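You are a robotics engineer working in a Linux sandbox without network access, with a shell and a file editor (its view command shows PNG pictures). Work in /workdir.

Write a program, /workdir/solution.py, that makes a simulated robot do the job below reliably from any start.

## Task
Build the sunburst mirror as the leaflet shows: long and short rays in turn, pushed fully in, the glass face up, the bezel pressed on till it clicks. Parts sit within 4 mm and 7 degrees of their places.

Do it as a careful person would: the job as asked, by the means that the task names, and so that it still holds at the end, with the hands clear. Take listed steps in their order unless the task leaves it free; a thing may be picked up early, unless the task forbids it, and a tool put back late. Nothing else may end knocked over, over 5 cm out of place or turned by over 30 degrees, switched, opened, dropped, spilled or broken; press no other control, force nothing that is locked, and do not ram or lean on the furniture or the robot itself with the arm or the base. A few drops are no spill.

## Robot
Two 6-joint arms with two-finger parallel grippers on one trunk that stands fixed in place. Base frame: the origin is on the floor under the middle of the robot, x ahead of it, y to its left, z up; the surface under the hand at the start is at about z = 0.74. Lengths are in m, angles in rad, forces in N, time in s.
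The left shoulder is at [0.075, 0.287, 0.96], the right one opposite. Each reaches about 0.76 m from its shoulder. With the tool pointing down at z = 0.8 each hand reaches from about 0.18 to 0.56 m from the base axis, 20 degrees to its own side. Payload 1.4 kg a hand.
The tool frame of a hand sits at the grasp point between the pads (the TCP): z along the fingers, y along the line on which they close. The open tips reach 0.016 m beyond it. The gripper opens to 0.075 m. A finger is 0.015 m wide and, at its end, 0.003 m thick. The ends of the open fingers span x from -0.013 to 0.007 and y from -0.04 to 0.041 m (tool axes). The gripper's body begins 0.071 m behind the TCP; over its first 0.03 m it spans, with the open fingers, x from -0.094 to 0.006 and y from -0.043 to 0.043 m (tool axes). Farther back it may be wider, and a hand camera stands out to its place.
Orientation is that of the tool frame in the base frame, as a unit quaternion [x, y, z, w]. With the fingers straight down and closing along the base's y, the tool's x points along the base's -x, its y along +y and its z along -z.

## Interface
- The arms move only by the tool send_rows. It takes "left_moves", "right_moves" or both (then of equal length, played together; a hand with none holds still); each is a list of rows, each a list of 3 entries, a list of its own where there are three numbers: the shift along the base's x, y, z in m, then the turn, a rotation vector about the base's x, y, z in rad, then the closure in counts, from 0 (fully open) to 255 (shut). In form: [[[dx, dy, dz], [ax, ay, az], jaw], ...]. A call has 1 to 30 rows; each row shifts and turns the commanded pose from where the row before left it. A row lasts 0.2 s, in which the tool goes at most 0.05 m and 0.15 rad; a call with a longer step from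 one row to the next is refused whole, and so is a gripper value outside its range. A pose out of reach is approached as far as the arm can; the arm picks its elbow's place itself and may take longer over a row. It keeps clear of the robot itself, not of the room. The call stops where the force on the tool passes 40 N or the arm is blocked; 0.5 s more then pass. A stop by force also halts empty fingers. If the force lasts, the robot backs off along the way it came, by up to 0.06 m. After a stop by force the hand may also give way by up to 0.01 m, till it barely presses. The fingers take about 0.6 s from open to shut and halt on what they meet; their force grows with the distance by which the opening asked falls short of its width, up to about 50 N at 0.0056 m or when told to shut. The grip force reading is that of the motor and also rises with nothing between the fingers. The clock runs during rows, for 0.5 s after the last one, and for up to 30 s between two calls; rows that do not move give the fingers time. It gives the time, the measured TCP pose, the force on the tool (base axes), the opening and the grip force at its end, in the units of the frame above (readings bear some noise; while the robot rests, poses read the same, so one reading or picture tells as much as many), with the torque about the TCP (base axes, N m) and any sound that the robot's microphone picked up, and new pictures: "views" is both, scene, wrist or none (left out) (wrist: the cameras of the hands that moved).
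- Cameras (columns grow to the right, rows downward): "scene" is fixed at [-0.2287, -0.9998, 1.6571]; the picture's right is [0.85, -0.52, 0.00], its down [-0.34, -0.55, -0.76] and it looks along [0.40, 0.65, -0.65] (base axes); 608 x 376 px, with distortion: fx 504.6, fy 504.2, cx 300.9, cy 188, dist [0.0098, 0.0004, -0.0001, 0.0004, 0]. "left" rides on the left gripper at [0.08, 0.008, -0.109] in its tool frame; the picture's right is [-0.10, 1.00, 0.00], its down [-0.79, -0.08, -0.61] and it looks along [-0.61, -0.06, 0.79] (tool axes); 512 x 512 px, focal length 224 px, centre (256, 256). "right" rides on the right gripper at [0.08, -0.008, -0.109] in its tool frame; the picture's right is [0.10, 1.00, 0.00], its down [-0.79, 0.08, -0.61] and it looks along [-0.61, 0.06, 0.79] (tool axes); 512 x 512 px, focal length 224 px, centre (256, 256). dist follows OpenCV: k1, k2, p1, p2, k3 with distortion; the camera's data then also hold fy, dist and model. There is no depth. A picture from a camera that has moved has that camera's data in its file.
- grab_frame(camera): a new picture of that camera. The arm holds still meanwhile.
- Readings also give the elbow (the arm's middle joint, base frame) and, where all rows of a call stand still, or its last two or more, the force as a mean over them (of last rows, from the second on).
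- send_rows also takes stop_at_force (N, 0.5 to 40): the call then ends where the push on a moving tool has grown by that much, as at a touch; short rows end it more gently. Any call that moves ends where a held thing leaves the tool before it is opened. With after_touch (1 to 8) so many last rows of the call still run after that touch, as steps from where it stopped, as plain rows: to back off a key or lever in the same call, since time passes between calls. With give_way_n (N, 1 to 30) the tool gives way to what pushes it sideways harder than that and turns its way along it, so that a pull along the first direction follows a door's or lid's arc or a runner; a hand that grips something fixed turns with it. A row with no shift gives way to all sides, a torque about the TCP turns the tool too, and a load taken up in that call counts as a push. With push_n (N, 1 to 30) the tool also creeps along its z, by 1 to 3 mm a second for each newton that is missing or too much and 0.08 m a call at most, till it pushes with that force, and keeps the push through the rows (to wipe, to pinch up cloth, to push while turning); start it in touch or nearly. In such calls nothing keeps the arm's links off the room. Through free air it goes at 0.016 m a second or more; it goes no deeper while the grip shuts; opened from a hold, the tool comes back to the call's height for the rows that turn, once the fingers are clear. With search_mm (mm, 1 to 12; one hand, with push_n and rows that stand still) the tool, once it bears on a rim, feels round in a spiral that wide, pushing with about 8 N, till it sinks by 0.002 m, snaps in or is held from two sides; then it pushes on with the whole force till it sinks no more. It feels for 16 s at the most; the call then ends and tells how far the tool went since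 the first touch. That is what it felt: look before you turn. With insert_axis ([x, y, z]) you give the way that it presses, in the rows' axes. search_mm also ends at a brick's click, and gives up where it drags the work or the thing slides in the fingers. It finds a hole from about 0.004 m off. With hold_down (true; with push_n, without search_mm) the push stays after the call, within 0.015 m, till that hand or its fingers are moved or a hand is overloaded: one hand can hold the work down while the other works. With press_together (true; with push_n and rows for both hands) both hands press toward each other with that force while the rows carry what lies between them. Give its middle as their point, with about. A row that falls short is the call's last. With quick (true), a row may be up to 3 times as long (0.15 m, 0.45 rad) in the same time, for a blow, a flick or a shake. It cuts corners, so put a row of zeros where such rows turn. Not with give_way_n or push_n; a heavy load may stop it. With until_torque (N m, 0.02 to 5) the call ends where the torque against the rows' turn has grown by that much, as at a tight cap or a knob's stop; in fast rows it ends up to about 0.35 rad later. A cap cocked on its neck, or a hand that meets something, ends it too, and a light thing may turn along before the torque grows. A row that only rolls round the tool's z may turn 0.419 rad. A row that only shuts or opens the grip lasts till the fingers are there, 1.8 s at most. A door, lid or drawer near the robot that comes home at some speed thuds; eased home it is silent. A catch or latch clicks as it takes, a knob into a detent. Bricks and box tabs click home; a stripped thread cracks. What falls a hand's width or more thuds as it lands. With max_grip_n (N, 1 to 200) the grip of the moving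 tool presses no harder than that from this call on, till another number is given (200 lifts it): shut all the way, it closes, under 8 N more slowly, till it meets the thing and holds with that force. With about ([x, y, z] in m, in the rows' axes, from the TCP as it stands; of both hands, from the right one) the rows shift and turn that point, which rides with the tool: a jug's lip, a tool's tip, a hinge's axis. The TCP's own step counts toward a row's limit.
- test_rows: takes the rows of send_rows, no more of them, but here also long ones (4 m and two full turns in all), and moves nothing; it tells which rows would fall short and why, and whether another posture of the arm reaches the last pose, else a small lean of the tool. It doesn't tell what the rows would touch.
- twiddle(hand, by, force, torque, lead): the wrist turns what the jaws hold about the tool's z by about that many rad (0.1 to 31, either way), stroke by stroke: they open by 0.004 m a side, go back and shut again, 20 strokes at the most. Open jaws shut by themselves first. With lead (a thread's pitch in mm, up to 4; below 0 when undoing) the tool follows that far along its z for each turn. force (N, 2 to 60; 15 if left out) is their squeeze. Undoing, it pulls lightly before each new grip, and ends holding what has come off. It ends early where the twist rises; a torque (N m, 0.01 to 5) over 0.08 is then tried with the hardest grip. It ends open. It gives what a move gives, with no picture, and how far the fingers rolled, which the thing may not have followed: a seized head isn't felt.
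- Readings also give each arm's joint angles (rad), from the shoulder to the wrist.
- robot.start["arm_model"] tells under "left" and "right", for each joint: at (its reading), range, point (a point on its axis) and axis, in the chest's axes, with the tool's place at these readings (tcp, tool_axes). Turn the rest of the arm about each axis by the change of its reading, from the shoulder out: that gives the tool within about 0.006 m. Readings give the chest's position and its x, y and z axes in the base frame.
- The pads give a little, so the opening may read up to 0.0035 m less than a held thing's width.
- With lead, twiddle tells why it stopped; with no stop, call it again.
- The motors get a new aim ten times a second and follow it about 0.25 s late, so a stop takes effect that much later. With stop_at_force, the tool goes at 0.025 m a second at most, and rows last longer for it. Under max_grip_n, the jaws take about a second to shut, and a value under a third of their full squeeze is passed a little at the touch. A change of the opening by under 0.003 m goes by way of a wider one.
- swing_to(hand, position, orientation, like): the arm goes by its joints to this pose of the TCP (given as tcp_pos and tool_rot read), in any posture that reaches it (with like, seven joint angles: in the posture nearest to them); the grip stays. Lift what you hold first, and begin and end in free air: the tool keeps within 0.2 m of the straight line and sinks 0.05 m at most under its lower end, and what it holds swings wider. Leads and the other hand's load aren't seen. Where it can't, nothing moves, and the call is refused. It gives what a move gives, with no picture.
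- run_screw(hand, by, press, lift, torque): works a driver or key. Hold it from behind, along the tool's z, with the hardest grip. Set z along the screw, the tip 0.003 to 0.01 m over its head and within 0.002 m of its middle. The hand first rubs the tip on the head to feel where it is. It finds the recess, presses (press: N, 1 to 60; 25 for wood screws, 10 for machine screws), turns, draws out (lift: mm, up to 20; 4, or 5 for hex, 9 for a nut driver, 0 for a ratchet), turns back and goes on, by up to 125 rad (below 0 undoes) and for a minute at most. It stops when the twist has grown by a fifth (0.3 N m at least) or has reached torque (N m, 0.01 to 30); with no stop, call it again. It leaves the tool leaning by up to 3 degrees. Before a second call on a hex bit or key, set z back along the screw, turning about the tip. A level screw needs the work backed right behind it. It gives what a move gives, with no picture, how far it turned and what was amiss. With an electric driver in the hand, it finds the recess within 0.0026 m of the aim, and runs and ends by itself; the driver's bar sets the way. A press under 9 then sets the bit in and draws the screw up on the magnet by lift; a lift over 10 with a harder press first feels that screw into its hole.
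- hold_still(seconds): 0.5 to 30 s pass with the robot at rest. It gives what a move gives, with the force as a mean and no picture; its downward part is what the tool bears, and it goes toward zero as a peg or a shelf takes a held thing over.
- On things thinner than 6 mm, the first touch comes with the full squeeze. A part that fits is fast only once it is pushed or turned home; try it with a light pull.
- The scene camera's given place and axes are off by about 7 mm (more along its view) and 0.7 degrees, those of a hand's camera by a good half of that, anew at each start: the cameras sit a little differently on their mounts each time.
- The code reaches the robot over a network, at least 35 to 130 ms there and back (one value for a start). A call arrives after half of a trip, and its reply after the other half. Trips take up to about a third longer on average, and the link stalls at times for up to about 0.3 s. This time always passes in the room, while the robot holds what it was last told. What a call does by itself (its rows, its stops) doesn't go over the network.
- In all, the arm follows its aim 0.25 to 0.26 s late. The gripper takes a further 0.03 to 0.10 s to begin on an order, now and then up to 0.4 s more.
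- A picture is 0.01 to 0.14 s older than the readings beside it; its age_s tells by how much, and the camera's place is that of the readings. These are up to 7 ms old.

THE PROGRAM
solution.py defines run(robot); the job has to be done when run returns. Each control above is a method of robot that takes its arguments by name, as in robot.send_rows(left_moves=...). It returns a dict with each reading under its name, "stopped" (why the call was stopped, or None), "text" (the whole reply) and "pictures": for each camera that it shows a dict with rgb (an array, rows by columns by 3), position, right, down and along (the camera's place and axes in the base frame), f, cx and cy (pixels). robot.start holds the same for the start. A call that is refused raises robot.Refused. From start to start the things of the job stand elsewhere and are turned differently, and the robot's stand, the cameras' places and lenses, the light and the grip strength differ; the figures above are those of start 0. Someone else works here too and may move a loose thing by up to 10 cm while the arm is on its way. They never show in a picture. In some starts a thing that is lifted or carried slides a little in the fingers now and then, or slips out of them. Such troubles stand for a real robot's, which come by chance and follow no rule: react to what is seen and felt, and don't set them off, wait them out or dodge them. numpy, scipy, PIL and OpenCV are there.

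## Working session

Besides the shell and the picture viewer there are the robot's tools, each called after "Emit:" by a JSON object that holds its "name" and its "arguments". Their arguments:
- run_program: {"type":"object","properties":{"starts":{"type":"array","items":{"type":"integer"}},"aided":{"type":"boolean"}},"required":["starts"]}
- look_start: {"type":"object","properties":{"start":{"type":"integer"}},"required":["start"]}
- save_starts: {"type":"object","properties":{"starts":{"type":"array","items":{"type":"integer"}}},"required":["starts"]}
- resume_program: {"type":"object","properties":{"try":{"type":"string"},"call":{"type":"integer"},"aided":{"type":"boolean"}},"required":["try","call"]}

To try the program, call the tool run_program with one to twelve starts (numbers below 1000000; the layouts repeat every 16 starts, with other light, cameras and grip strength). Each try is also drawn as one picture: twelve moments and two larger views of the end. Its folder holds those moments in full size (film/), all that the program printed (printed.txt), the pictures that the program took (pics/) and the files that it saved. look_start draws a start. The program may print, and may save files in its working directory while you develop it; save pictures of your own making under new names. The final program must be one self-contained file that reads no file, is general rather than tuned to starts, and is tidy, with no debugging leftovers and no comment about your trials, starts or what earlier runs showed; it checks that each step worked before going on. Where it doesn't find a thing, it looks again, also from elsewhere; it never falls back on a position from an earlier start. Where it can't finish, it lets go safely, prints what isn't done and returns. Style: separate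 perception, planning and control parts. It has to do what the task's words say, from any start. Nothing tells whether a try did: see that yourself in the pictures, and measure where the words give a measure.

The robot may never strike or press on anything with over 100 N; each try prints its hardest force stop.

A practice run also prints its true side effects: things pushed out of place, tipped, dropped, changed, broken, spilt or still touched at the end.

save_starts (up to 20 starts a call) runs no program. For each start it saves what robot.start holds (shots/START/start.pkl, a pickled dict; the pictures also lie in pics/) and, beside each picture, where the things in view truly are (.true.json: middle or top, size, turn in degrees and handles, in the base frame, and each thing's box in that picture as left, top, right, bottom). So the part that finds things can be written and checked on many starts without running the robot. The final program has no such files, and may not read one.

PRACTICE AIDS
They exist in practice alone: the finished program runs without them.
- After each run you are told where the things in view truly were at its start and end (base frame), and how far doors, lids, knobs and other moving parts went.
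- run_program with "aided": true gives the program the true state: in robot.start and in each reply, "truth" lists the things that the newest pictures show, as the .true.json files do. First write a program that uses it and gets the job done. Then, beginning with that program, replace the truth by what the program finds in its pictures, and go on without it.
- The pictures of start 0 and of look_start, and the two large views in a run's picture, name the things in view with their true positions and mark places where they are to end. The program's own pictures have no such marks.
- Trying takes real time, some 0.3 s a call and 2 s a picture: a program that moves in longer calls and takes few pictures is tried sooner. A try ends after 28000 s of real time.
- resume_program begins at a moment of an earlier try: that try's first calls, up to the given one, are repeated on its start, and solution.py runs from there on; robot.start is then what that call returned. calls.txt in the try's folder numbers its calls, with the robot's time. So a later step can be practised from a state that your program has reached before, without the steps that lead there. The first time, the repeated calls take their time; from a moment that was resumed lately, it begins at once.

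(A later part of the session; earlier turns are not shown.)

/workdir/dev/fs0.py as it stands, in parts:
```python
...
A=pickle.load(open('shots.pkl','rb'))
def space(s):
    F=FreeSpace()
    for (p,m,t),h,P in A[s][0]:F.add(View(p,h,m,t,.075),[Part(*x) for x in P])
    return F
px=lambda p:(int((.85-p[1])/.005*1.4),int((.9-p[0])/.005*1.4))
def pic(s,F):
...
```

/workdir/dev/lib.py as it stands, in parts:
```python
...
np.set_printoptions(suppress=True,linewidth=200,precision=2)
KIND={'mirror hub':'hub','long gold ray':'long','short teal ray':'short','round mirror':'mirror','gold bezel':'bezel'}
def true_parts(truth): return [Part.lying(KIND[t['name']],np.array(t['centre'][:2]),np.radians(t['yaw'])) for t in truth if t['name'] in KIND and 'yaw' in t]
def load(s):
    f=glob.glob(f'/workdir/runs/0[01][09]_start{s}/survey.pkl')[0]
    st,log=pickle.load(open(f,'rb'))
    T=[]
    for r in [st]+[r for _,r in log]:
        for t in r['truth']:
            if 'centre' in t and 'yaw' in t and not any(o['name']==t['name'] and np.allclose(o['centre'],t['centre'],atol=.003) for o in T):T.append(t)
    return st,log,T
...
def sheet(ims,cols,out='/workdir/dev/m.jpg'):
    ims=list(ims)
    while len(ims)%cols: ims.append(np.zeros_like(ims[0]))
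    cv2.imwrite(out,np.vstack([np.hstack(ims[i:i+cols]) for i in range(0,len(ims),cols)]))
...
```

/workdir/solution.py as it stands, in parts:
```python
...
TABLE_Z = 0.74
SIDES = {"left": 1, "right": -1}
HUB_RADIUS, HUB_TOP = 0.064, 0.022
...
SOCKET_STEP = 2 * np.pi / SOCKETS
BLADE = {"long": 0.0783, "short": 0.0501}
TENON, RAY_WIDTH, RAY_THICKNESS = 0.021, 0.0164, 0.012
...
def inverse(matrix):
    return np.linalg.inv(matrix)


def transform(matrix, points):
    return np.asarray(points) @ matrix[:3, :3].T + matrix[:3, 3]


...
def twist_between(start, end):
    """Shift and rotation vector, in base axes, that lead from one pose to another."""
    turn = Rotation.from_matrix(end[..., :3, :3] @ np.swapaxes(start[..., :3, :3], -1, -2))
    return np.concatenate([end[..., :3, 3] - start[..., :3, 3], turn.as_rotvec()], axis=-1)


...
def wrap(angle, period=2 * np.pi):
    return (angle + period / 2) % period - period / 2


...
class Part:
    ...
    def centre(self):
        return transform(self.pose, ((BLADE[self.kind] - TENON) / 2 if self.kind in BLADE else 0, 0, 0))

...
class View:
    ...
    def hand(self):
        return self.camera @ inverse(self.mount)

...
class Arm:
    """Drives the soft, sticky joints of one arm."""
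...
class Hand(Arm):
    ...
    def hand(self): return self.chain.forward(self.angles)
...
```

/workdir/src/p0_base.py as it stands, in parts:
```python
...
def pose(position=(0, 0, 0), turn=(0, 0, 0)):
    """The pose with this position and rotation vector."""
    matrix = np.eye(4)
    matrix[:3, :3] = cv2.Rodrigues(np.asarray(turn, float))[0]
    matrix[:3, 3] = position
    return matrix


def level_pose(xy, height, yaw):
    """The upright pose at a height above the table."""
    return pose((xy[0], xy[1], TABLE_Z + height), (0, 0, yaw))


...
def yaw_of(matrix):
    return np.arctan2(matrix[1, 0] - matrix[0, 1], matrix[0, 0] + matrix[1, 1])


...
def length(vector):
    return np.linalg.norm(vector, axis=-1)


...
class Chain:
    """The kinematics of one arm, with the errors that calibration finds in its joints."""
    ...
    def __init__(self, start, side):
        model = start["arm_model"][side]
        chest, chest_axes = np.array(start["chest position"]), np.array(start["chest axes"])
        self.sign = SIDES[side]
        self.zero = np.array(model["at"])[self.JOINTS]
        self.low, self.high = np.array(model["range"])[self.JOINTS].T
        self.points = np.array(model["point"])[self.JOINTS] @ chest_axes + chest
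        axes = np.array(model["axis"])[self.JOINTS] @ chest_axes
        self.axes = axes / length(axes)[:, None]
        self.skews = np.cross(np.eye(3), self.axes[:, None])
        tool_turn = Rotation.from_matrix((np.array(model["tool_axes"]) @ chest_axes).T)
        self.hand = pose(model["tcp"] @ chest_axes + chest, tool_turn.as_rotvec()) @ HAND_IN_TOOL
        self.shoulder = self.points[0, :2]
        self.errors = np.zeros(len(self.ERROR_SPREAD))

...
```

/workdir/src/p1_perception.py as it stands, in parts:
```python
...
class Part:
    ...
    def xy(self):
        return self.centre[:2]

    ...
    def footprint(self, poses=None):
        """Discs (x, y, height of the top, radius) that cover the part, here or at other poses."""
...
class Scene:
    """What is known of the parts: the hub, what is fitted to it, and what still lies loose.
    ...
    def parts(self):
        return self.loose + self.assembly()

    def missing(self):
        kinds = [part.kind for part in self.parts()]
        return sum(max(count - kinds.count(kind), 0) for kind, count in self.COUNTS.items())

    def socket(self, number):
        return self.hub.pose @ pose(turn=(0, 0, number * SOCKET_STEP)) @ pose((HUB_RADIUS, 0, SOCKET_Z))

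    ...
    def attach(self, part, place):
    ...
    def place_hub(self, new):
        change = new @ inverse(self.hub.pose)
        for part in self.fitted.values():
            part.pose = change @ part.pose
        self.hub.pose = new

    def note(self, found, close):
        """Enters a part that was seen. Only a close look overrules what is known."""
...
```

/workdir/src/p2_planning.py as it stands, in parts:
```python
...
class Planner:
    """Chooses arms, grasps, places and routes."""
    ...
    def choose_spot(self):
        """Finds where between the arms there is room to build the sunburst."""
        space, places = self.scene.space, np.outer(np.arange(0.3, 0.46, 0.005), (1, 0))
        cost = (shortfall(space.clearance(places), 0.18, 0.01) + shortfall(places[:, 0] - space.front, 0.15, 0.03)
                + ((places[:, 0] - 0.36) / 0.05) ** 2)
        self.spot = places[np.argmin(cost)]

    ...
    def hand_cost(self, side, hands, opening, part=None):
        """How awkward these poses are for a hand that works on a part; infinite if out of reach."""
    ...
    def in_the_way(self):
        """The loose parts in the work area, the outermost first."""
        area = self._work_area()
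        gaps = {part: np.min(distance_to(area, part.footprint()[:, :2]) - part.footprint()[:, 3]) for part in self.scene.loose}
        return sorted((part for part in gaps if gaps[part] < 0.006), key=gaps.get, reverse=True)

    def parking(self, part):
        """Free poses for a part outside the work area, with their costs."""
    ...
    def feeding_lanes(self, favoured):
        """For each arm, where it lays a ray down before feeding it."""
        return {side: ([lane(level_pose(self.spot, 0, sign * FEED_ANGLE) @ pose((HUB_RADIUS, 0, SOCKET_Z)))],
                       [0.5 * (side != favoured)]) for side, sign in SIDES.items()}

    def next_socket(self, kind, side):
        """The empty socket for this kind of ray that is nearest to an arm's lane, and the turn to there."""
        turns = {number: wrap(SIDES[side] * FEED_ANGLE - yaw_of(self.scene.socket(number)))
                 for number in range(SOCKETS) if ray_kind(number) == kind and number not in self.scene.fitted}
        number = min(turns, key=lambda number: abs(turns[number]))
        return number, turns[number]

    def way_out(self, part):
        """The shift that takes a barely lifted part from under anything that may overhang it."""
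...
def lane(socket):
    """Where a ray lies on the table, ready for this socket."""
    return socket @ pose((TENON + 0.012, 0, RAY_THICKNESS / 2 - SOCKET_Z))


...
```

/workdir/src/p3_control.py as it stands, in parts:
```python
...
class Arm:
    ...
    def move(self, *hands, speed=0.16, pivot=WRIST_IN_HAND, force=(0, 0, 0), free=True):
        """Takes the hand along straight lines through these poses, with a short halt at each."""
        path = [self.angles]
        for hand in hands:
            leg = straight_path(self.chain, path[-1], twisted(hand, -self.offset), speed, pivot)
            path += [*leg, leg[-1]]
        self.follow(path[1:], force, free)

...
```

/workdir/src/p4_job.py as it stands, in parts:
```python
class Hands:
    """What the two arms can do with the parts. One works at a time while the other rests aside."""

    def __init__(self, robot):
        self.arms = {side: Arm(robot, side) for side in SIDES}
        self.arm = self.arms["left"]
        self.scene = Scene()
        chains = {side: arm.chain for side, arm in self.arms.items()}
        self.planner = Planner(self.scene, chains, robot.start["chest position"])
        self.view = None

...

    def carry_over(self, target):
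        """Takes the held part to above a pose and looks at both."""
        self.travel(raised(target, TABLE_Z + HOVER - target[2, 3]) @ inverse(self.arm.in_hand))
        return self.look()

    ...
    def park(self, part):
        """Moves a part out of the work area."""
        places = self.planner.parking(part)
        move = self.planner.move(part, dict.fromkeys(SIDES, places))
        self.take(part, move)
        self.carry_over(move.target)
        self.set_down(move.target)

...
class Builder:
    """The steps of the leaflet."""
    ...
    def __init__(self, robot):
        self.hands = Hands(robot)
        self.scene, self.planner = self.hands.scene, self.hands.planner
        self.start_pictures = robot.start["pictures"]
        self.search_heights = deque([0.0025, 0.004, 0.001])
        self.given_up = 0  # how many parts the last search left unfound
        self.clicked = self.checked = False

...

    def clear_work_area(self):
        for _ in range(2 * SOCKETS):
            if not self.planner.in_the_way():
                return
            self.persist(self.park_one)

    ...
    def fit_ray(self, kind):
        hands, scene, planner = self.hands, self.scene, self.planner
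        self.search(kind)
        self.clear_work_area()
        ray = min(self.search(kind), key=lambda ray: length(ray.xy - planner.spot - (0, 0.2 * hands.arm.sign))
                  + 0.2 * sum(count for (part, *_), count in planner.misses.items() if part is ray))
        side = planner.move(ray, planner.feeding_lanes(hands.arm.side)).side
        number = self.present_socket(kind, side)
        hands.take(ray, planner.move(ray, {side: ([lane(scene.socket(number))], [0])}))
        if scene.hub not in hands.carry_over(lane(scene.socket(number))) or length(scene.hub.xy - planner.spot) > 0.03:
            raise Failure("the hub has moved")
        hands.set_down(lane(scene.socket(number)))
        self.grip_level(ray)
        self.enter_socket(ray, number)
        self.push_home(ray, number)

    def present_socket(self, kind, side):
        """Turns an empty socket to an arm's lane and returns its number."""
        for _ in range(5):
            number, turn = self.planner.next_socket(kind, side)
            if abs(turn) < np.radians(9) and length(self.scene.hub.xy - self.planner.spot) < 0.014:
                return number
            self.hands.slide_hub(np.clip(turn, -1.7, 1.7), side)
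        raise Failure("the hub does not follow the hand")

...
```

View /workdir/dev/layouts.png

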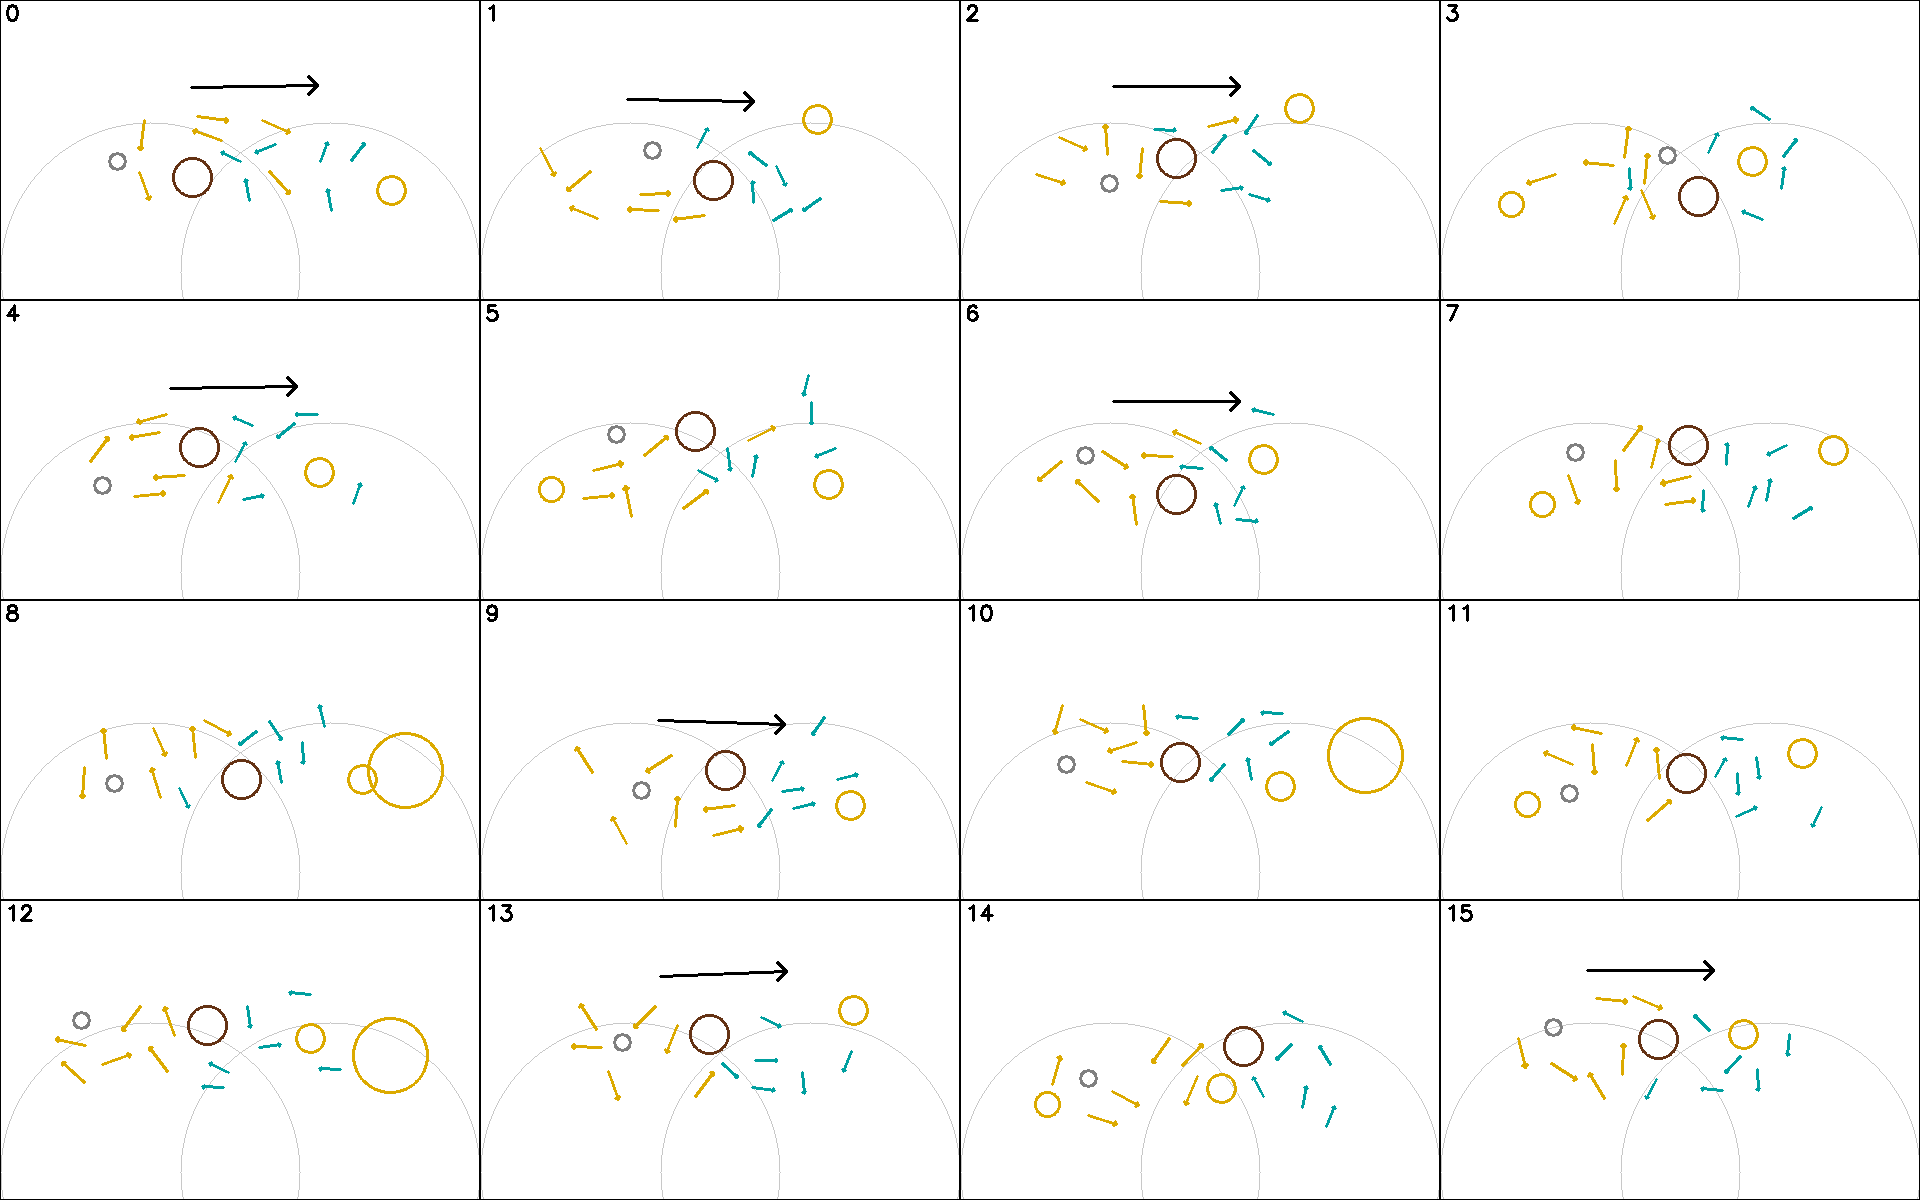

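View /workdir/start0/pics/000_scene.png

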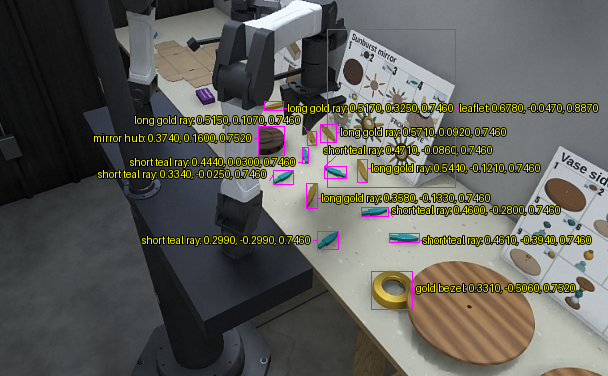

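```bash
cd /workdir/dev; cat > pl0.py <<'EOF'
from fs0 import *
def setup(s):
    st,log,T=load(s)
    sc=Scene();sc.space=space(s)
    for p in true_parts(T): sc.note(p,False)
    ch={h:Chain(st,h) for h in SIDES}
    for h in ch: ch[h].errors=A[s][2][h]
    pl=Planner(sc,ch,st['chest position']);pl.choose_spot()
    return st,sc,pl
def desc(pl,p,m):
    g=GRASPS[p.kind]; c=pl.hand_cost(m.side,(p.pose@g[0][m.grasp])[None],OPENING[p.kind],p)[0]; c2=pl.hand_cost(m.side,(m.target@g[0][m.grasp])[None],OPENING[p.kind],p)[0]
    return '%s%s(%.1f,%.1f,%.1f)'%(m.side[0].upper(),p.kind[0],g[1][m.grasp],c,c2)
ims=[]
for s in (map(int,sys.argv[1:]) if sys.argv[1:] else range(16)):
    st,sc,pl=setup(s);t=time.time();out=[]
    im=pic(s,sc.space)
    try:
        while pl.in_the_way():
            p=pl.in_the_way()[0];pk=pl.parking(p);m=pl.move(p,dict.fromkeys(SIDES,pk));out.append(desc(pl,p,m)+'%.1f'%pk[1][[np.allclose(x,m.target) for x in pk[0]].index(True)]);p.pose=m.target
            for d in p.footprint():cv2.circle(im,px(d),int(d[3]*280),(255,0,0))
            if len(out)>20:break
        out.append('|');side='right'
        for kind in ['long']*6+['short']*6:
            ray=min([p for p in sc.loose if p.kind==kind],key=lambda r:length(r.xy-pl.spot-(0,.2*SIDES[side])))
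            side=pl.move(ray,pl.feeding_lanes(side)).side
            n,turn=pl.next_socket(kind,side)
            while abs(turn)>.15 or length(sc.hub.xy-pl.spot)>.014:
                tg=level_pose(pl.spot,0,sc.hub.yaw+np.clip(turn,-1.7,1.7));m=pl.move(sc.hub,{h:([tg],[h!=side]) for h in SIDES})
                if not sc.fitted: out.append(desc(pl,sc.hub,m))
                sc.place_hub(tg);n,turn=pl.next_socket(kind,side)
            m=pl.move(ray,{side:([lane(sc.socket(n))],[0])});out.append(desc(pl,ray,m));ray.pose=sc.socket(n);sc.attach(ray,n)
        for kind in ('mirror','bezel'):
            p=[p for p in sc.loose if p.kind==kind][0]
            seats=[level_pose(sc.hub.xy,HUB_TOP,p.yaw+t_) for t_ in np.arange(-3,3,.5)]
            m=pl.move(p,dict.fromkeys(SIDES,(seats,np.zeros(len(seats)))));out.append(desc(pl,p,m)+str(pl.way_out(p)));p.pose=m.target;sc.attach(p,kind)
    except Failure as e: out.append('FAIL '+str(e))
    cv2.circle(im,px(pl.spot),int(.15*280),(255,0,255));ims.append(im)
    print(s,pl.spot,'front %.3f'%sc.space.front,'%.0fs'%(time.time()-t),' '.join(out))
sheet(ims,4)
EOF
timeout 570 python3 pl0.py
```

```text
0 [0.37 0.  ] front 0.215 4s Ll(0.3,0.2,0.0)0.5 Rs(0.0,0.1,0.0)0.5 Rl(0.3,0.0,0.0)0.3 Ls(0.0,0.1,0.0)1.0 Rs(0.0,0.0,0.0)1.0 | Lh(0.0,0.0,0.0) Rl(0.3,0.0,0.1) Rl(2.0,0.5,0.2) Ll(0.7,4.2,0.1) Ll(0.3,0.0,0.1) Ll(0.3,0.0,0.1) Ll(0.9,0.1,0.2) Ls(0.0,0.0,0.1) Rs(0.0,0.0,0.1) Ls(1.3,0.0,0.6) Rs(0.0,0.0,0.1) Rs(0.0,0.0,0.1) Rs(0.0,0.0,0.1) Lm(0.0,0.0,1.0)[0. 0.] Rb(0.0,0.1,4.0)[-0.02  0.06]
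1 [0.36 0.  ] front 0.170 4s Ls(0.8,0.0,0.1)0.8 Ll(0.3,0.0,0.0)0.9 Rs(0.0,0.0,0.0)0.3 Rs(0.0,0.0,0.1)0.5 | Lh(0.0,0.0,0.0) Ll(0.0,0.1,0.1) Ll(0.0,0.1,0.1) Ll(0.3,0.0,0.1) Ll(0.0,0.1,0.1) Ll(0.9,0.1,0.1) Ll(0.3,0.0,0.1) Ls(0.0,0.1,0.1) Rs(0.3,0.0,0.1) Ls(0.7,0.0,0.1) Rs(0.0,0.0,0.1) Rs(0.2,0.2,0.1) Rs(0.3,0.0,0.1) Lm(0.0,0.1,1.0)[0. 0.] Rb(0.0,0.0,4.0)[-0.06  0.02]
2 [0.37 0.  ] front 0.220 4s Rs(0.0,0.1,0.0)0.7 Ll(0.0,0.0,0.0)0.6 Rs(0.3,0.0,0.0)0.5 | Lh(0.0,0.0,0.0) Rl(0.9,0.4,0.1) Ll(0.3,0.0,0.1) Rl(0.8,0.5,0.1) Ll(0.0,0.0,0.1) Ll(0.3,0.0,0.1) Ll(0.3,0.2,0.1) Ls(0.2,0.5,0.1) Ls(0.4,0.0,0.1) Rs(0.3,0.0,0.1) Ls(1.6,0.2,0.3) Rs(0.5,0.0,0.1) Rs(0.0,0.0,0.1) Lm(0.0,0.0,1.0)[0. 0.] Rb(0.0,0.1,4.0)[-0.06  0.02]
3 [0.36 0.  ] front 0.170 4s Ls(0.3,0.0,0.0)0.2 Ls(0.6,0.2,0.0)0.8 Ll(0.3,0.0,0.0)0.7 Ll(0.0,0.0,0.1)0.7 Lm(0.0,0.2,0.0)1.3 | Lh(0.0,0.0,0.0) Ll(0.4,0.0,0.1) Ll(0.0,0.1,0.1) Ll(0.4,0.0,0.1) Ll(0.3,0.0,0.1) Ll(0.0,0.1,0.1) Ll(0.0,0.1,0.1) Ls(0.3,0.0,0.1) Rs(0.0,0.1,0.1) Ls(0.9,0.0,0.2) Rs(0.8,1.4,0.1) Rs(0.0,0.0,0.1) Rs(0.0,0.0,0.1) Lm(0.0,0.0,1.0)[0. 0.] Rb(0.0,0.0,4.0)[0. 0.]
4 [0.37 0.  ] front 0.215 5s Rs(0.2,0.1,0.0)0.9 Ls(0.0,0.0,0.0)0.9 Ll(0.0,0.0,0.1)1.0 | Lh(0.0,0.0,0.0) Rl(0.8,0.1,0.2) Ll(0.0,0.1,0.1) Ll(0.0,0.1,0.1) Ll(0.0,0.3,0.1) Ll(1.9,0.4,0.1) Ll(0.0,0.1,0.1) Ls(0.0,0.0,0.1) Rs(1.3,2.5,0.1) Rs(0.0,0.0,0.1) Rs(0.0,0.2,0.1) Rs(0.2,0.2,0.1) Rs(0.9,0.1,0.1) Lm(0.0,0.0,1.0)[ 0.01 -0.01] Rb(0.0,0.0,4.0)[0. 0.]
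5 [0.37 0.  ] front 0.225 4s Rl(0.0,0.2,0.0)0.3 Rs(0.0,0.0,0.0)0.4 Ll(0.0,0.0,0.0)0.5 Rs(0.3,0.0,0.0)0.9 Ls(0.0,0.1,0.0)0.8 | Lh(0.0,0.4,0.1) Rl(0.0,0.0,0.1) Ll(0.0,0.0,0.1) Rl(3.2,1.2,0.1) Ll(0.1,0.1,0.1) Ll(0.0,0.1,0.1) Ll(0.0,0.2,0.1) Ls(0.0,0.0,0.1) Rs(0.0,0.0,0.1) Rs(0.3,0.0,0.1) Rs(0.3,0.0,0.1) Rs(0.6,0.0,0.1) Rs(1.1,2.5,0.2) Lm(0.0,0.4,1.0)[-0.02  0.  ] Rb(0.0,0.0,4.0)[0.01 0.01]
6 [0.36 0.  ] front 0.175 5s Rb(0.0,0.0,0.0)0.1 Rs(0.0,0.0,0.0)0.3 Rl(0.8,0.5,0.0)1.1 Ll(0.0,0.2,0.0)0.5 Rs(0.0,0.1,0.0)0.9 Rs(0.4,0.0,0.0)0.9 Rs(0.0,0.0,0.0)1.4 | Lh(0.0,0.0,0.0) Ll(0.0,0.0,0.1) Ll(0.0,0.1,0.1) Ll(0.4,0.0,0.1) Ll(0.3,0.0,0.1) Ll(0.0,0.0,0.1) Ll(0.0,0.1,0.1) Ls(0.6,0.2,0.2) Rs(0.0,0.0,0.1) Ls(1.3,0.0,0.6) Rs(1.3,1.2,0.1) Rs(0.0,0.0,0.1) Rs(0.0,0.0,0.1) Lm(0.0,0.0,1.0)[0. 0.] Rb(0.0,0.0,4.0)[0. 0.]
7 [0.36 0.  ] front 0.165 4s Rs(0.0,0.0,0.0)0.3 Ll(0.0,0.0,0.0)0.7 Rs(0.5,0.1,0.0)0.4 Ll(0.0,0.0,0.0)0.9 Rl(0.0,0.0,0.1)1.3 | Rh(0.0,0.3,0.1) Rl(0.0,0.1,0.1) Ll(0.4,0.0,0.1) Rl(1.8,0.1,0.7) Ll(0.0,0.0,0.1) Rl(2.5,0.1,0.1) Ll(0.3,0.0,0.1) Ls(0.0,0.6,0.1) Rs(0.0,0.0,0.1) Rs(0.0,0.0,0.1) Rs(0.0,0.0,0.1) Rs(0.3,0.1,0.1) Rs(0.1,0.5,0.1) Lm(0.0,0.9,1.0)[-0.01  0.01] Rb(0.0,0.0,4.0)[-0.01  0.01]
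8 [0.37 0.  ] front 0.225 4s Ll(1.3,0.3,0.0)0.8 Ll(0.0,0.0,0.0)0.8 Rs(0.0,0.0,0.0)0.3 Rs(0.7,0.1,0.0)1.0 | Lh(0.0,0.0,0.0) Ll(0.0,0.0,0.1) Ll(0.0,0.0,0.1) Ll(0.7,0.0,0.1) Ll(0.0,0.0,0.1) Ll(0.2,0.1,0.1) Ll(0.3,0.0,0.1) Ls(0.3,0.0,0.1) Rs(0.5,0.0,0.1) Ls(1.0,0.2,0.1) Rs(0.3,0.0,0.1) Rs(0.0,0.0,0.1) Rs(0.2,0.0,0.1) Lm(0.0,0.0,1.0)[0. 0.] Rb(0.0,0.0,4.0)[-0.02  0.04]
9 [0.32 0.  ] front 0.120 4s Rs(0.2,0.0,0.0)0.1 Ll(0.4,0.0,0.0)0.3 Ll(1.8,1.5,0.0)1.4 Rl(0.0,0.0,0.0)1.2 | Rh(0.0,0.0,0.0) Rl(0.0,0.0,0.1) Ll(0.0,0.1,0.1) Rl(2.0,0.4,1.4) Ll(0.1,0.0,0.1) Ll(2.2,3.2,0.3) Ll(0.4,0.0,0.2) Rs(0.9,0.1,0.3) Rs(0.0,0.1,0.1) Rs(0.0,0.1,0.1) Rs(0.0,0.1,0.1) Rs(0.2,0.0,0.1) Rs(0.9,0.1,0.1) Lm(0.0,0.0,1.0)[0. 0.] Rb(0.0,0.0,4.0)[0.   0.04]
10 [0.41 0.  ] front 0.275 5s Ll(0.0,0.1,0.0)0.1 Ls(1.4,0.3,0.0)1.1 Rs(0.0,0.0,0.0)0.1 Rs(0.2,0.2,0.0)0.6 Rs(0.0,0.1,0.0)1.0 | Rh(0.0,0.2,0.1) Rl(1.6,0.1,0.1) Ll(1.1,0.4,0.4) Ll(0.0,0.2,0.1) Ll(0.2,0.2,0.1) Ll(0.5,0.2,0.1) Ll(0.9,0.1,0.2) Ls(0.0,0.0,0.1) Rs(0.0,0.0,0.1) Rs(0.0,0.0,0.1) Rs(0.0,0.0,0.1) Rs(0.3,0.0,0.1) Rs(0.7,0.2,0.2) Lm(0.0,0.0,1.0)[0. 0.] Rb(0.0,0.0,4.0)[0. 0.]
11 [0.36 0.  ] front 0.185 4s Ll(0.0,0.0,0.0)0.2 Rs(0.0,0.0,0.0)0.7 Ll(0.3,0.0,0.0)0.5 Ll(0.0,0.0,0.0)0.8 | Lh(0.0,0.0,0.0) Ll(0.2,0.0,0.1) Ll(0.0,0.0,0.1) Ll(0.0,0.0,0.1) Ll(0.3,0.0,0.1) Ll(0.9,0.3,0.3) Ll(0.0,0.0,0.1) Ls(0.6,0.4,0.1) Rs(0.9,0.5,0.3) Rs(0.3,0.0,0.1) Rs(0.0,0.1,0.1) Rs(0.0,0.0,0.1) Rs(2.6,1.9,0.2) Lm(0.0,0.0,1.0)[0. 0.] Rb(0.0,0.0,4.0)[0. 0.]
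12 [0.41 0.  ] front 0.275 3s Rs(0.9,0.0,0.0)1.0 Rs(0.0,0.2,0.0)0.9 Ls(0.3,0.0,0.0)0.4 Ls(0.0,0.1,0.0)0.9 | Lh(0.8,0.1,0.0) Ll(0.4,0.1,0.1) Ll(0.0,0.0,0.1) Ll(0.0,0.1,0.1) Ll(0.7,0.1,0.1) Ll(0.7,0.2,0.1) Ll(0.6,0.1,0.1) Ls(0.3,0.0,0.1) Ls(0.0,0.0,0.1) Rs(0.3,0.0,0.1) Rs(0.0,0.1,0.1) Rs(0.0,0.0,0.1) FAIL no arm can move the short ray
13 [0.41 0.  ] front 0.280 4s Ll(0.5,0.0,0.0)0.2 Rs(0.3,0.0,0.0)0.2 Rs(0.0,0.2,0.0)0.3 Ll(0.0,0.0,0.0)0.6 Rs(0.3,0.0,0.0)1.0 | Rh(1.7,0.0,0.0) Rl(0.6,0.0,0.1) Ll(0.3,0.0,0.1) Ll(0.3,0.0,0.1) Ll(1.1,0.2,0.2) Ll(0.0,0.1,0.1) Ll(0.4,0.0,0.1) Ls(1.1,0.0,0.2) Rs(0.5,0.2,0.1) Rs(0.0,0.0,0.1) Rs(0.3,0.0,0.1) Rs(0.3,0.0,0.1) Rs(0.3,0.0,0.1) Lm(0.0,0.0,1.0)[0. 0.] Rb(0.0,0.1,4.0)[-0.01  0.02]
14 [0.36 0.  ] front 0.165 4s Ll(0.6,0.1,0.0)0.4 Ll(0.0,0.0,0.1)0.9 Rb(0.0,0.0,0.0)1.3 Ll(0.3,0.0,0.0)1.2 | Rh(0.0,0.4,0.0) Ll(0.0,0.1,0.1) Ll(0.0,0.1,0.1) Ll(0.5,0.1,0.1) Ll(0.3,0.0,0.1) Ll(0.5,0.2,0.1) Ll(0.0,0.1,0.1) Ls(1.4,0.1,0.1) Rs(0.3,0.0,0.1) Rs(0.0,0.0,0.1) Rs(0.0,0.0,0.1) Rs(0.6,0.3,0.2) Rs(0.4,1.8,0.1) Lm(0.0,0.0,1.0)[0. 0.] Rb(0.0,0.0,4.0)[0. 0.]
15 [0.4 0. ] front 0.265 1s Rs(0.4,0.0,0.0)0.9 Rs(0.3,0.0,0.0)0.1 Rs(0.0,0.0,0.0)0.9 Ls(0.3,0.0,0.1)0.4 | FAIL no arm can move the long ray
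```

```bash
cd /workdir/dev; sed -i 's/^ims=\[\]/if __name__!="__main__": sys.argv=["",]; range16=[]\nelse: range16=range(16)\nims=[]/; s/else range(16)):/else range16):/; s/^sheet(ims,4)/if ims: sheet(ims,4)/' pl0.py; cat > pl1.py <<'EOF'
from pl0 import *
for s in (12,15,5,0):
    st,sc,pl=setup(s)
    for p in sc.loose:
        G,aw=GRASPS[p.kind]
        r={}
        for h in SIDES:
            c=pl.hand_cost(h,p.pose@G,OPENING[p.kind],p)+aw
            if np.isfinite(c).any(): r[h]=(int(np.isfinite(c).sum()),round(c.min(),1),np.degrees(Rotation.from_matrix(G[np.argmin(c)][:3,:3]).as_euler('ZXY')).round())
        if not r or min(v[1] for v in r.values())>2:
            print(s,p.kind,p.xy.round(3),np.degrees(p.yaw).round(),r)
            try: m=pl.move(p,dict.fromkeys(SIDES,pl.parking(p))); print('   park',desc(pl,p,m),m.target[:2,3],np.degrees(yaw_of(m.target)).round())
            except Failure as e: print('  ',e)
ch=pl.chains['left'];print(ch.low,ch.high)
EOF
python3 pl1.py
```

```text
12 mirror [0.56 0.53] -150.0 {'left': (22, np.float64(4.6), array([180.,   0., -24.]))}
   park Lm(1.7,3.0,0.0) [0.35 0.44] -150.0
15 long [0.63 0.23] -96.0 {'left': (80, np.float64(7.6), array([-0., 30.,  0.]))}
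   park Ll(2.1,5.5,0.0) [0.48 0.24] -6.0
15 long [0.63 0.11] -113.0 {'left': (73, np.float64(4.1), array([-0., 20., 12.]))}
   park Ll(2.0,2.1,0.0) [0.46 0.27] -23.0
5 short [ 0.68 -0.29] 165.0 {'right': (7, np.float64(3.6), array([180.,   0., -35.]))}
   park Rs(1.1,2.5,0.0) [ 0.52 -0.26] 165.0
0 long [0.57 0.09] -98.0 {'left': (109, np.float64(4.1), array([-0., 20.,  0.])), 'right': (3, np.float64(5.1), array([180., -30., -24.]))}
   park Ll(1.4,2.7,0.0) [0.46 0.24] -53.0
0 long [ 0.54 -0.12] -114.0 {'left': (24, np.float64(2.8), array([  0.,  30., -12.])), 'right': (58, np.float64(2.5), array([180., -10., -35.]))}
   park Rl(2.0,0.5,0.0) [ 0.5  -0.19] -159.0
[-2.58 -1.54  0.03 -1.54  0.03 -2.06] [3.02 2.06 3.05 1.54 3.11 2.06]
```

View /workdir/dev/m.jpg

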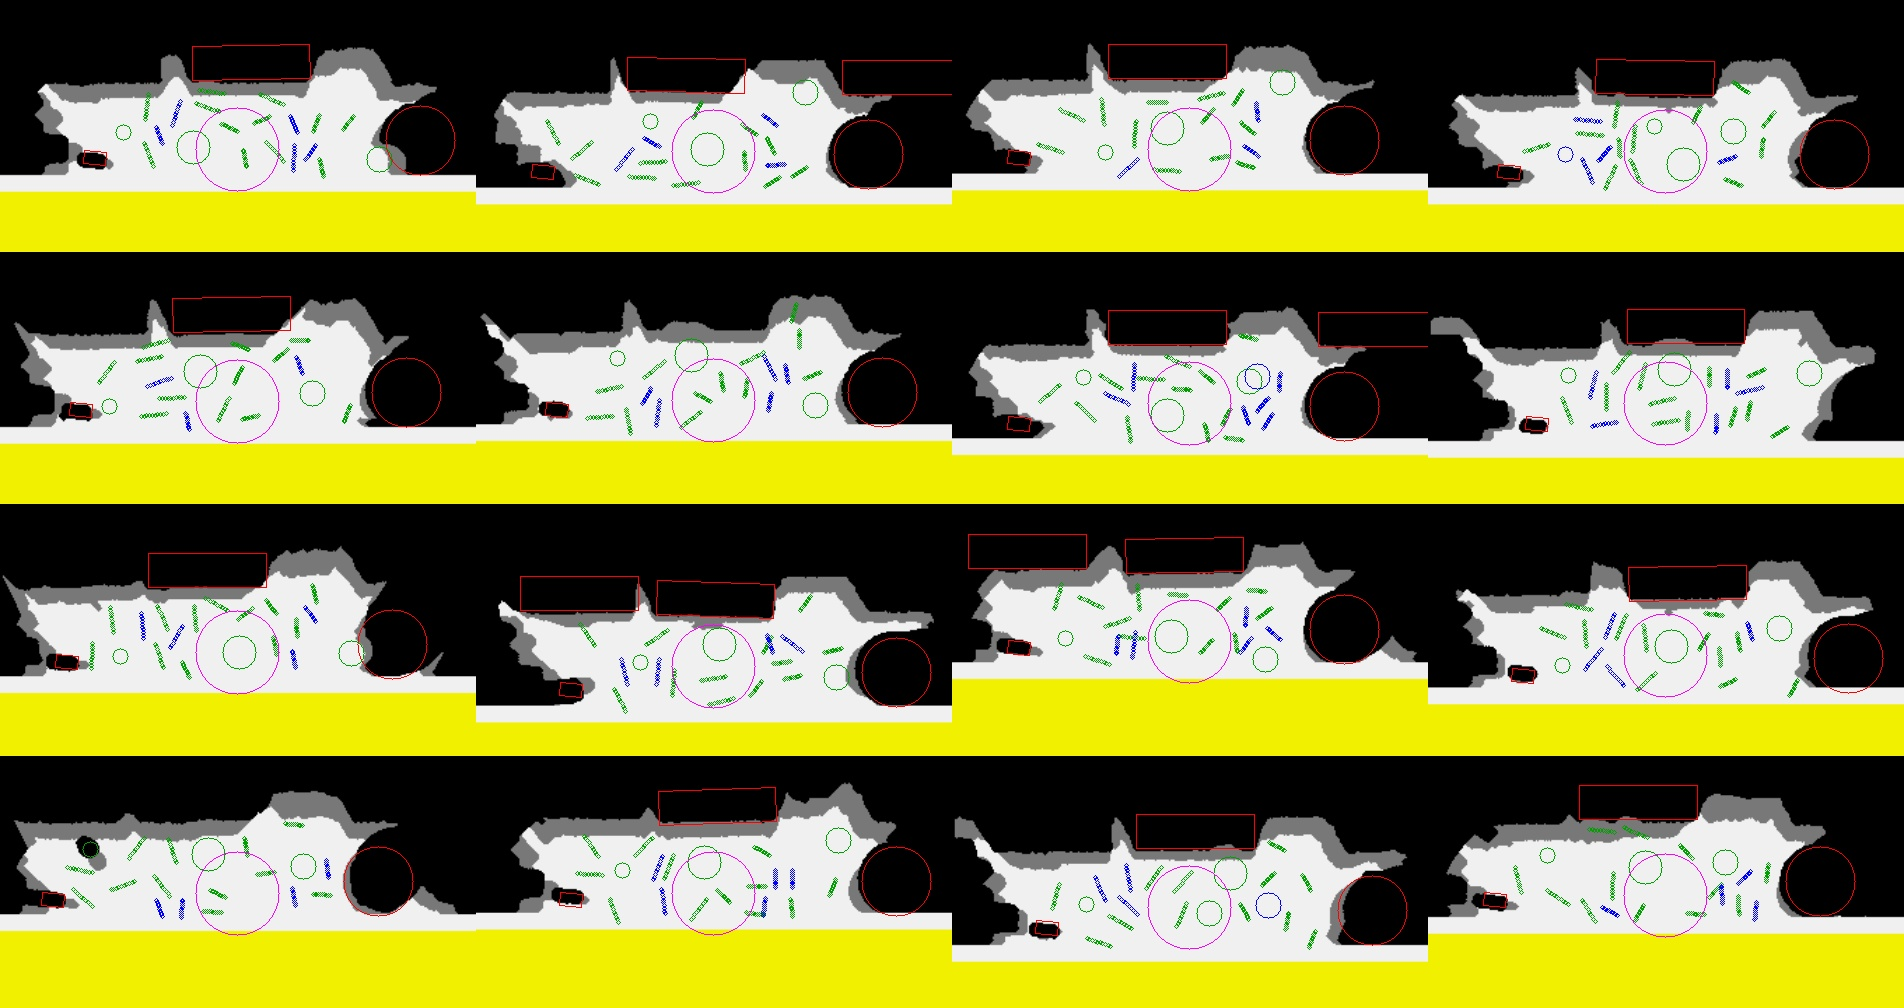

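```bash
cd /workdir; ls runs/025_start3/pics | head -8; ls runs/025_start3/pics | wc -l; head -5 runs/025_start3/calls.txt; tail -2 runs/025_start3/calls.txt; du -sh runs; df -h /workdir | tail -1; ls runs/023_start3/pics | head -8;  ls runs/023_start3/pics | wc -l
```

```text
000_left.json
000_left.png
000_right.json
000_right.png
000_scene.json
000_scene.png
007_left.json
007_left.png
198
1 2.0 s send_rows
2 5.0 s send_rows
3 8.3 s send_rows
4 10.2 s send_rows
5 12.0 s send_rows
151 293.8 s send_rows
152 297.9 s send_rows
881M	runs
/dev/vda        252G  2.5G   79G   3% /
000_left.json
000_left.png
000_right.json
000_right.png
000_scene.json
000_scene.png
004_left.json
004_left.png
78
```

```bash
cd /workdir; python3 - <<'EOF'
import re
f='src/p4_job.py';s=open(f).read()
s=s.replace("""        side = planner.move(ray, planner.feeding_lanes(hands.arm.side)).side
        number""","""        side = self.feeding_side(ray)
        number""")
s=s.replace("""    def present_socket(self, kind, side):""",'''    def feeding_side(self, ray):
        """The arm that is to feed a ray. One that no grasp takes to a lane is first laid nearer."""
        with suppress(Failure):
            return self.planner.move(ray, self.planner.feeding_lanes(self.hands.arm.side)).side
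        self.hands.park(ray)
        return self.planner.move(ray, self.planner.feeding_lanes(self.hands.arm.side)).side

    def present_socket(self, kind, side):''')
open(f,'w').write(s)
EOF
cat > dev/wrap.py <<'EOF'


# ---------------------------------------------------------------- development logging
import pickle as _pk, io as _io, traceback as _tb, time as _time, zlib as _z, base64 as _b64
_KIND={'mirror hub':'hub','long gold ray':'long','short teal ray':'short','round mirror':'mirror','gold bezel':'bezel'}
class _D: n=0; t=0; truth=[]; depth=0; lines=[]; snaps=[]; B=None; last=None; hub=None; big={}; widths={}
def _log(*a): _D.lines.append('%4d %5.0f '%(_D.n,_D.t)+' '*_D.depth+' '.join(str(x) for x in a))
def _mm(v,d=1): return '['+' '.join('%.*f'%(d,x*1000) for x in np.ravel(v))+']'
class _Proxy:
    def __init__(s,r): s.r=r; s.start=r.start; s.Refused=r.Refused
    def __getattr__(s,k):
        def call(**kw):
            r=getattr(s.r,k)(**kw); _D.n+=1; _D.t=r.get('time_s',_D.t)
            if r.get('pictures'): _D.truth=r.get('truth') or []
            if r.get('heard'): _log('HEARD',r['heard'])
            if r.get('stopped'): _log('STOPPED',r['stopped'])
            if _D.n>_LIMIT: raise RuntimeError('call limit')
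            return r
        return call
class _P(_pk.Pickler):
    deep=False
    def persistent_id(s,o):
        if isinstance(o,type) and globals().get(o.__name__) is o and o.__module__==Part.__module__: return 'C'+o.__name__
        if isinstance(o,_Proxy): return 'robot'
        if isinstance(o,View) or (isinstance(o,dict) and 'scene' in o and 'left' in o): return 'none'
        if not s.deep and isinstance(o,(FreeSpace,Grain)): _D.big[type(o).__name__]=o; return 'B'+type(o).__name__
def _dumps(o,deep=False):
    b=_io.BytesIO();p=_P(b,4);p.deep=deep;p.dump(o);return b.getvalue()
def _loads(b,robot=None,big=None):
    u=_pk.Unpickler(_io.BytesIO(b))
    class U(_pk.Unpickler):
        def persistent_load(s,k): return robot if k=='robot' else None if k=='none' else globals()[k[1:]] if k[0]=='C' else big[k[1:]]
    return U(_io.BytesIO(b)).load()
def _show(a):
    if isinstance(a,Part): return '%s@%s/%.0f'%(a.kind,_mm(a.xy,0),np.degrees(a.yaw))
    if isinstance(a,Move): return '%s g%d ->%s/%.0f'%(a.side,a.grasp,_mm(a.target[:2,3],0),np.degrees(yaw_of(a.target)))
    if isinstance(a,np.ndarray) and a.shape==(4,4): return _mm(a[:3,3],0)+str(np.degrees(Rotation.from_matrix(a[:3,:3]).as_euler('ZXY')).round().astype(int))
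    if isinstance(a,float): return '%.3f'%a
    return getattr(a,'__name__',str(a))
def _trace(cls,*names):
    for name in names:
        def make(f,name):
            def g(self,*a,**k):
                if cls is Builder: _D.snaps.append((name,_D.n,_dumps(_D.B),None,None))
                _log(name,*map(_show,a)); _D.depth+=1
                try:
                    r=f(self,*a,**k)
                    if r is not None and name not in('search','carry_over'): _log('=',_show(r))
                    return r
                except Failure as e:
                    if e is not _D.last: _log('FAILURE',e,'w=%.1f'%(_D.B.hands.arm.width*1000)); _D.last=e
                    raise
                finally: _D.depth-=1
            g.__name__=name
            return g
        if hasattr(cls,name): setattr(cls,name,make(getattr(cls,name),name))
def _true(p,gate=.04):
    c=[t for t in _D.truth if _KIND.get(t['name'])==p.kind and 'centre' in t and length(t['centre'][:2]-p.xy)<gate]
    return min(c,key=lambda t:length(t['centre'][:2]-p.xy)) if c else None
def _install():
    _trace(Builder,*[n for n in vars(Builder) if callable(getattr(Builder,n)) and n not in('__init__','persist','undone','build','park_one','clear_work_area','feeding_side')])
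    _trace(Hands,*[n for n in vars(Hands) if callable(getattr(Hands,n)) and n[0]!='_' and n not in('use','rise','travel','look','find','release','grip')])
    look,trim,picture=Hands.look,Arm.trim,Arm.picture
    def picture2(self):
        p=picture(self); keep=self.reply; self.reply={k:v for k,v in keep.items() if k not in('pictures','text','truth')}
        for a in _D.B.hands.arms.values(): a.reply={k:v for k,v in a.reply.items() if k not in('pictures','text','truth')}
        _D.snaps.append(('look',_D.n,_dumps(_D.B),_D.truth,getattr(_D,'args',None))); return p
    def look2(self,*a,**k):
        _D.args=(a,k); t=_time.process_time(); hub=self.scene.hub; before=hub.pose if hub else None
        seen=look(self,*a,**k); arm=self.arm; hub=self.scene.hub; o=arm.offset
        s='look %s z%.1f off(%.1f %.1f %.1f) w%.1f n%d'%(arm.side[0],(arm.hand[2,3]-TABLE_Z)*1e3,o[2]*1e3,*np.degrees(o[3:5]),arm.width*1e3,len([p for p in seen if p in self.scene.loose]))
        if self.scene.missing() or len(self.scene.parts())!=15: s+=' PARTS%d'%len(self.scene.parts())
        th=_true(hub,.2) if hub else None
        if hub in seen and before is not None:
            s+=' hubmove%s/%.1f'%(_mm(hub.xy-before[:2,3]),np.degrees(wrap(hub.yaw-yaw_of(before))))
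            if th: s+=' err%s/%.1f'%(_mm(hub.xy-th['centre'][:2],0),np.degrees(wrap(hub.yaw-np.radians(th['yaw']),np.pi)))
        if arm.held:
            p=arm.held; tp=_true(p)
            if hub in seen:
                if p.kind in BLADE:
                    n=int(round(wrap(np.arctan2(*(p.xy-hub.xy)[::-1])-hub.yaw)/SOCKET_STEP))%12
                    rel=inverse(self.scene.socket(n))@p.pose; s+=' end%s%s'%(_mm(transform(rel,(-TENON,0,0))),np.degrees(Rotation.from_matrix(rel[:3,:3]).as_rotvec()).round(1))
                    if tp and th: s+=' gap%.1f/T%.1f'%(rel[0,3]*1e3,(length(np.subtract(tp['centre'],th['centre'])[:2])-HUB_RADIUS-(BLADE[p.kind]-TENON)/2)*1e3)
                else:
                    s+=' rel%s'%_mm(p.xy-hub.xy)
                    if tp and th: s+='/T%s'%_mm(np.subtract(tp['centre'],th['centre'])[:2],0)
            if tp: s+=' heldz%.1f/T%.0f tilt%.0f'%((p.centre[2]-TABLE_Z)*1e3,(tp['centre'][2]-TABLE_Z-(0 if p.kind in BLADE else tp['size'][2]/2))*1e3,tp['tilt'])
        _log(s,'%.1fs'%(_time.process_time()-t)); return seen
    def trim2(self,held,goal,tol):
        n=_D.n; r=trim(self,held,goal,tol); m=np.kron(np.eye(2),goal[:3,:3].T)@twist_between(self.hand@held,goal)
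        _log('trim x%d'%(_D.n-n),_mm(m[:3]),np.degrees(m[3:]).round(1)); return r
    Hands.look,Arm.trim,Arm.picture=look2,trim2,picture2
    init=Builder.__init__
    def init2(self,robot):
        _D.B=self
        if _RESUME:
            n,b,big=_pk.loads(_z.decompress(_b64.b85decode(_RESUME))); _D.n=n
            self.__dict__.update(_loads(b,robot,_loads(big)).__dict__)
            Builder.survey=Builder.study_hub=lambda s:None
        else: init(self,robot)
    Builder.__init__=init2
_run=run
def run(robot):
    _install()
    try: _run(_Proxy(robot))
    except Exception: _log(_tb.format_exc()); print(_tb.format_exc()[-700:])
    finally:
        open('log.txt','w').write('\n'.join(_D.lines)+'\n'); _pk.dump((_D.snaps,_dumps(_D.big,True)),open('snaps.pkl','wb'))
        print('calls',_D.n,'failures',sum('FAILURE' in l for l in _D.lines))
_LIMIT=1500
_RESUME=None
EOF
cat > dev/mk.py <<'EOF'
"""python3 dev/mk.py [limit] [run call] -> solution.py with logging"""
import sys,glob,pickle,zlib,base64
s=''.join(open(f).read() for f in sorted(glob.glob('/workdir/src/p*.py')))+open('/workdir/dev/wrap.py').read()
if sys.argv[1:]: s+='_LIMIT=%s\n'%sys.argv[1]
if sys.argv[2:]:
    snaps,big=pickle.load(open('/workdir/runs/%s/snaps.pkl'%sys.argv[2],'rb'))
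    n=int(sys.argv[3]);b=[x for x in snaps if x[1]==n and x[0]!='look'][0][2]
    s+='_RESUME=%r\n'%base64.b85encode(zlib.compress(pickle.dumps((n,b,big))))
open('/workdir/solution.py','w').write(s);compile(s,'s','exec')
EOF
python3 dev/mk.py 170
```

```text
(no output)
```

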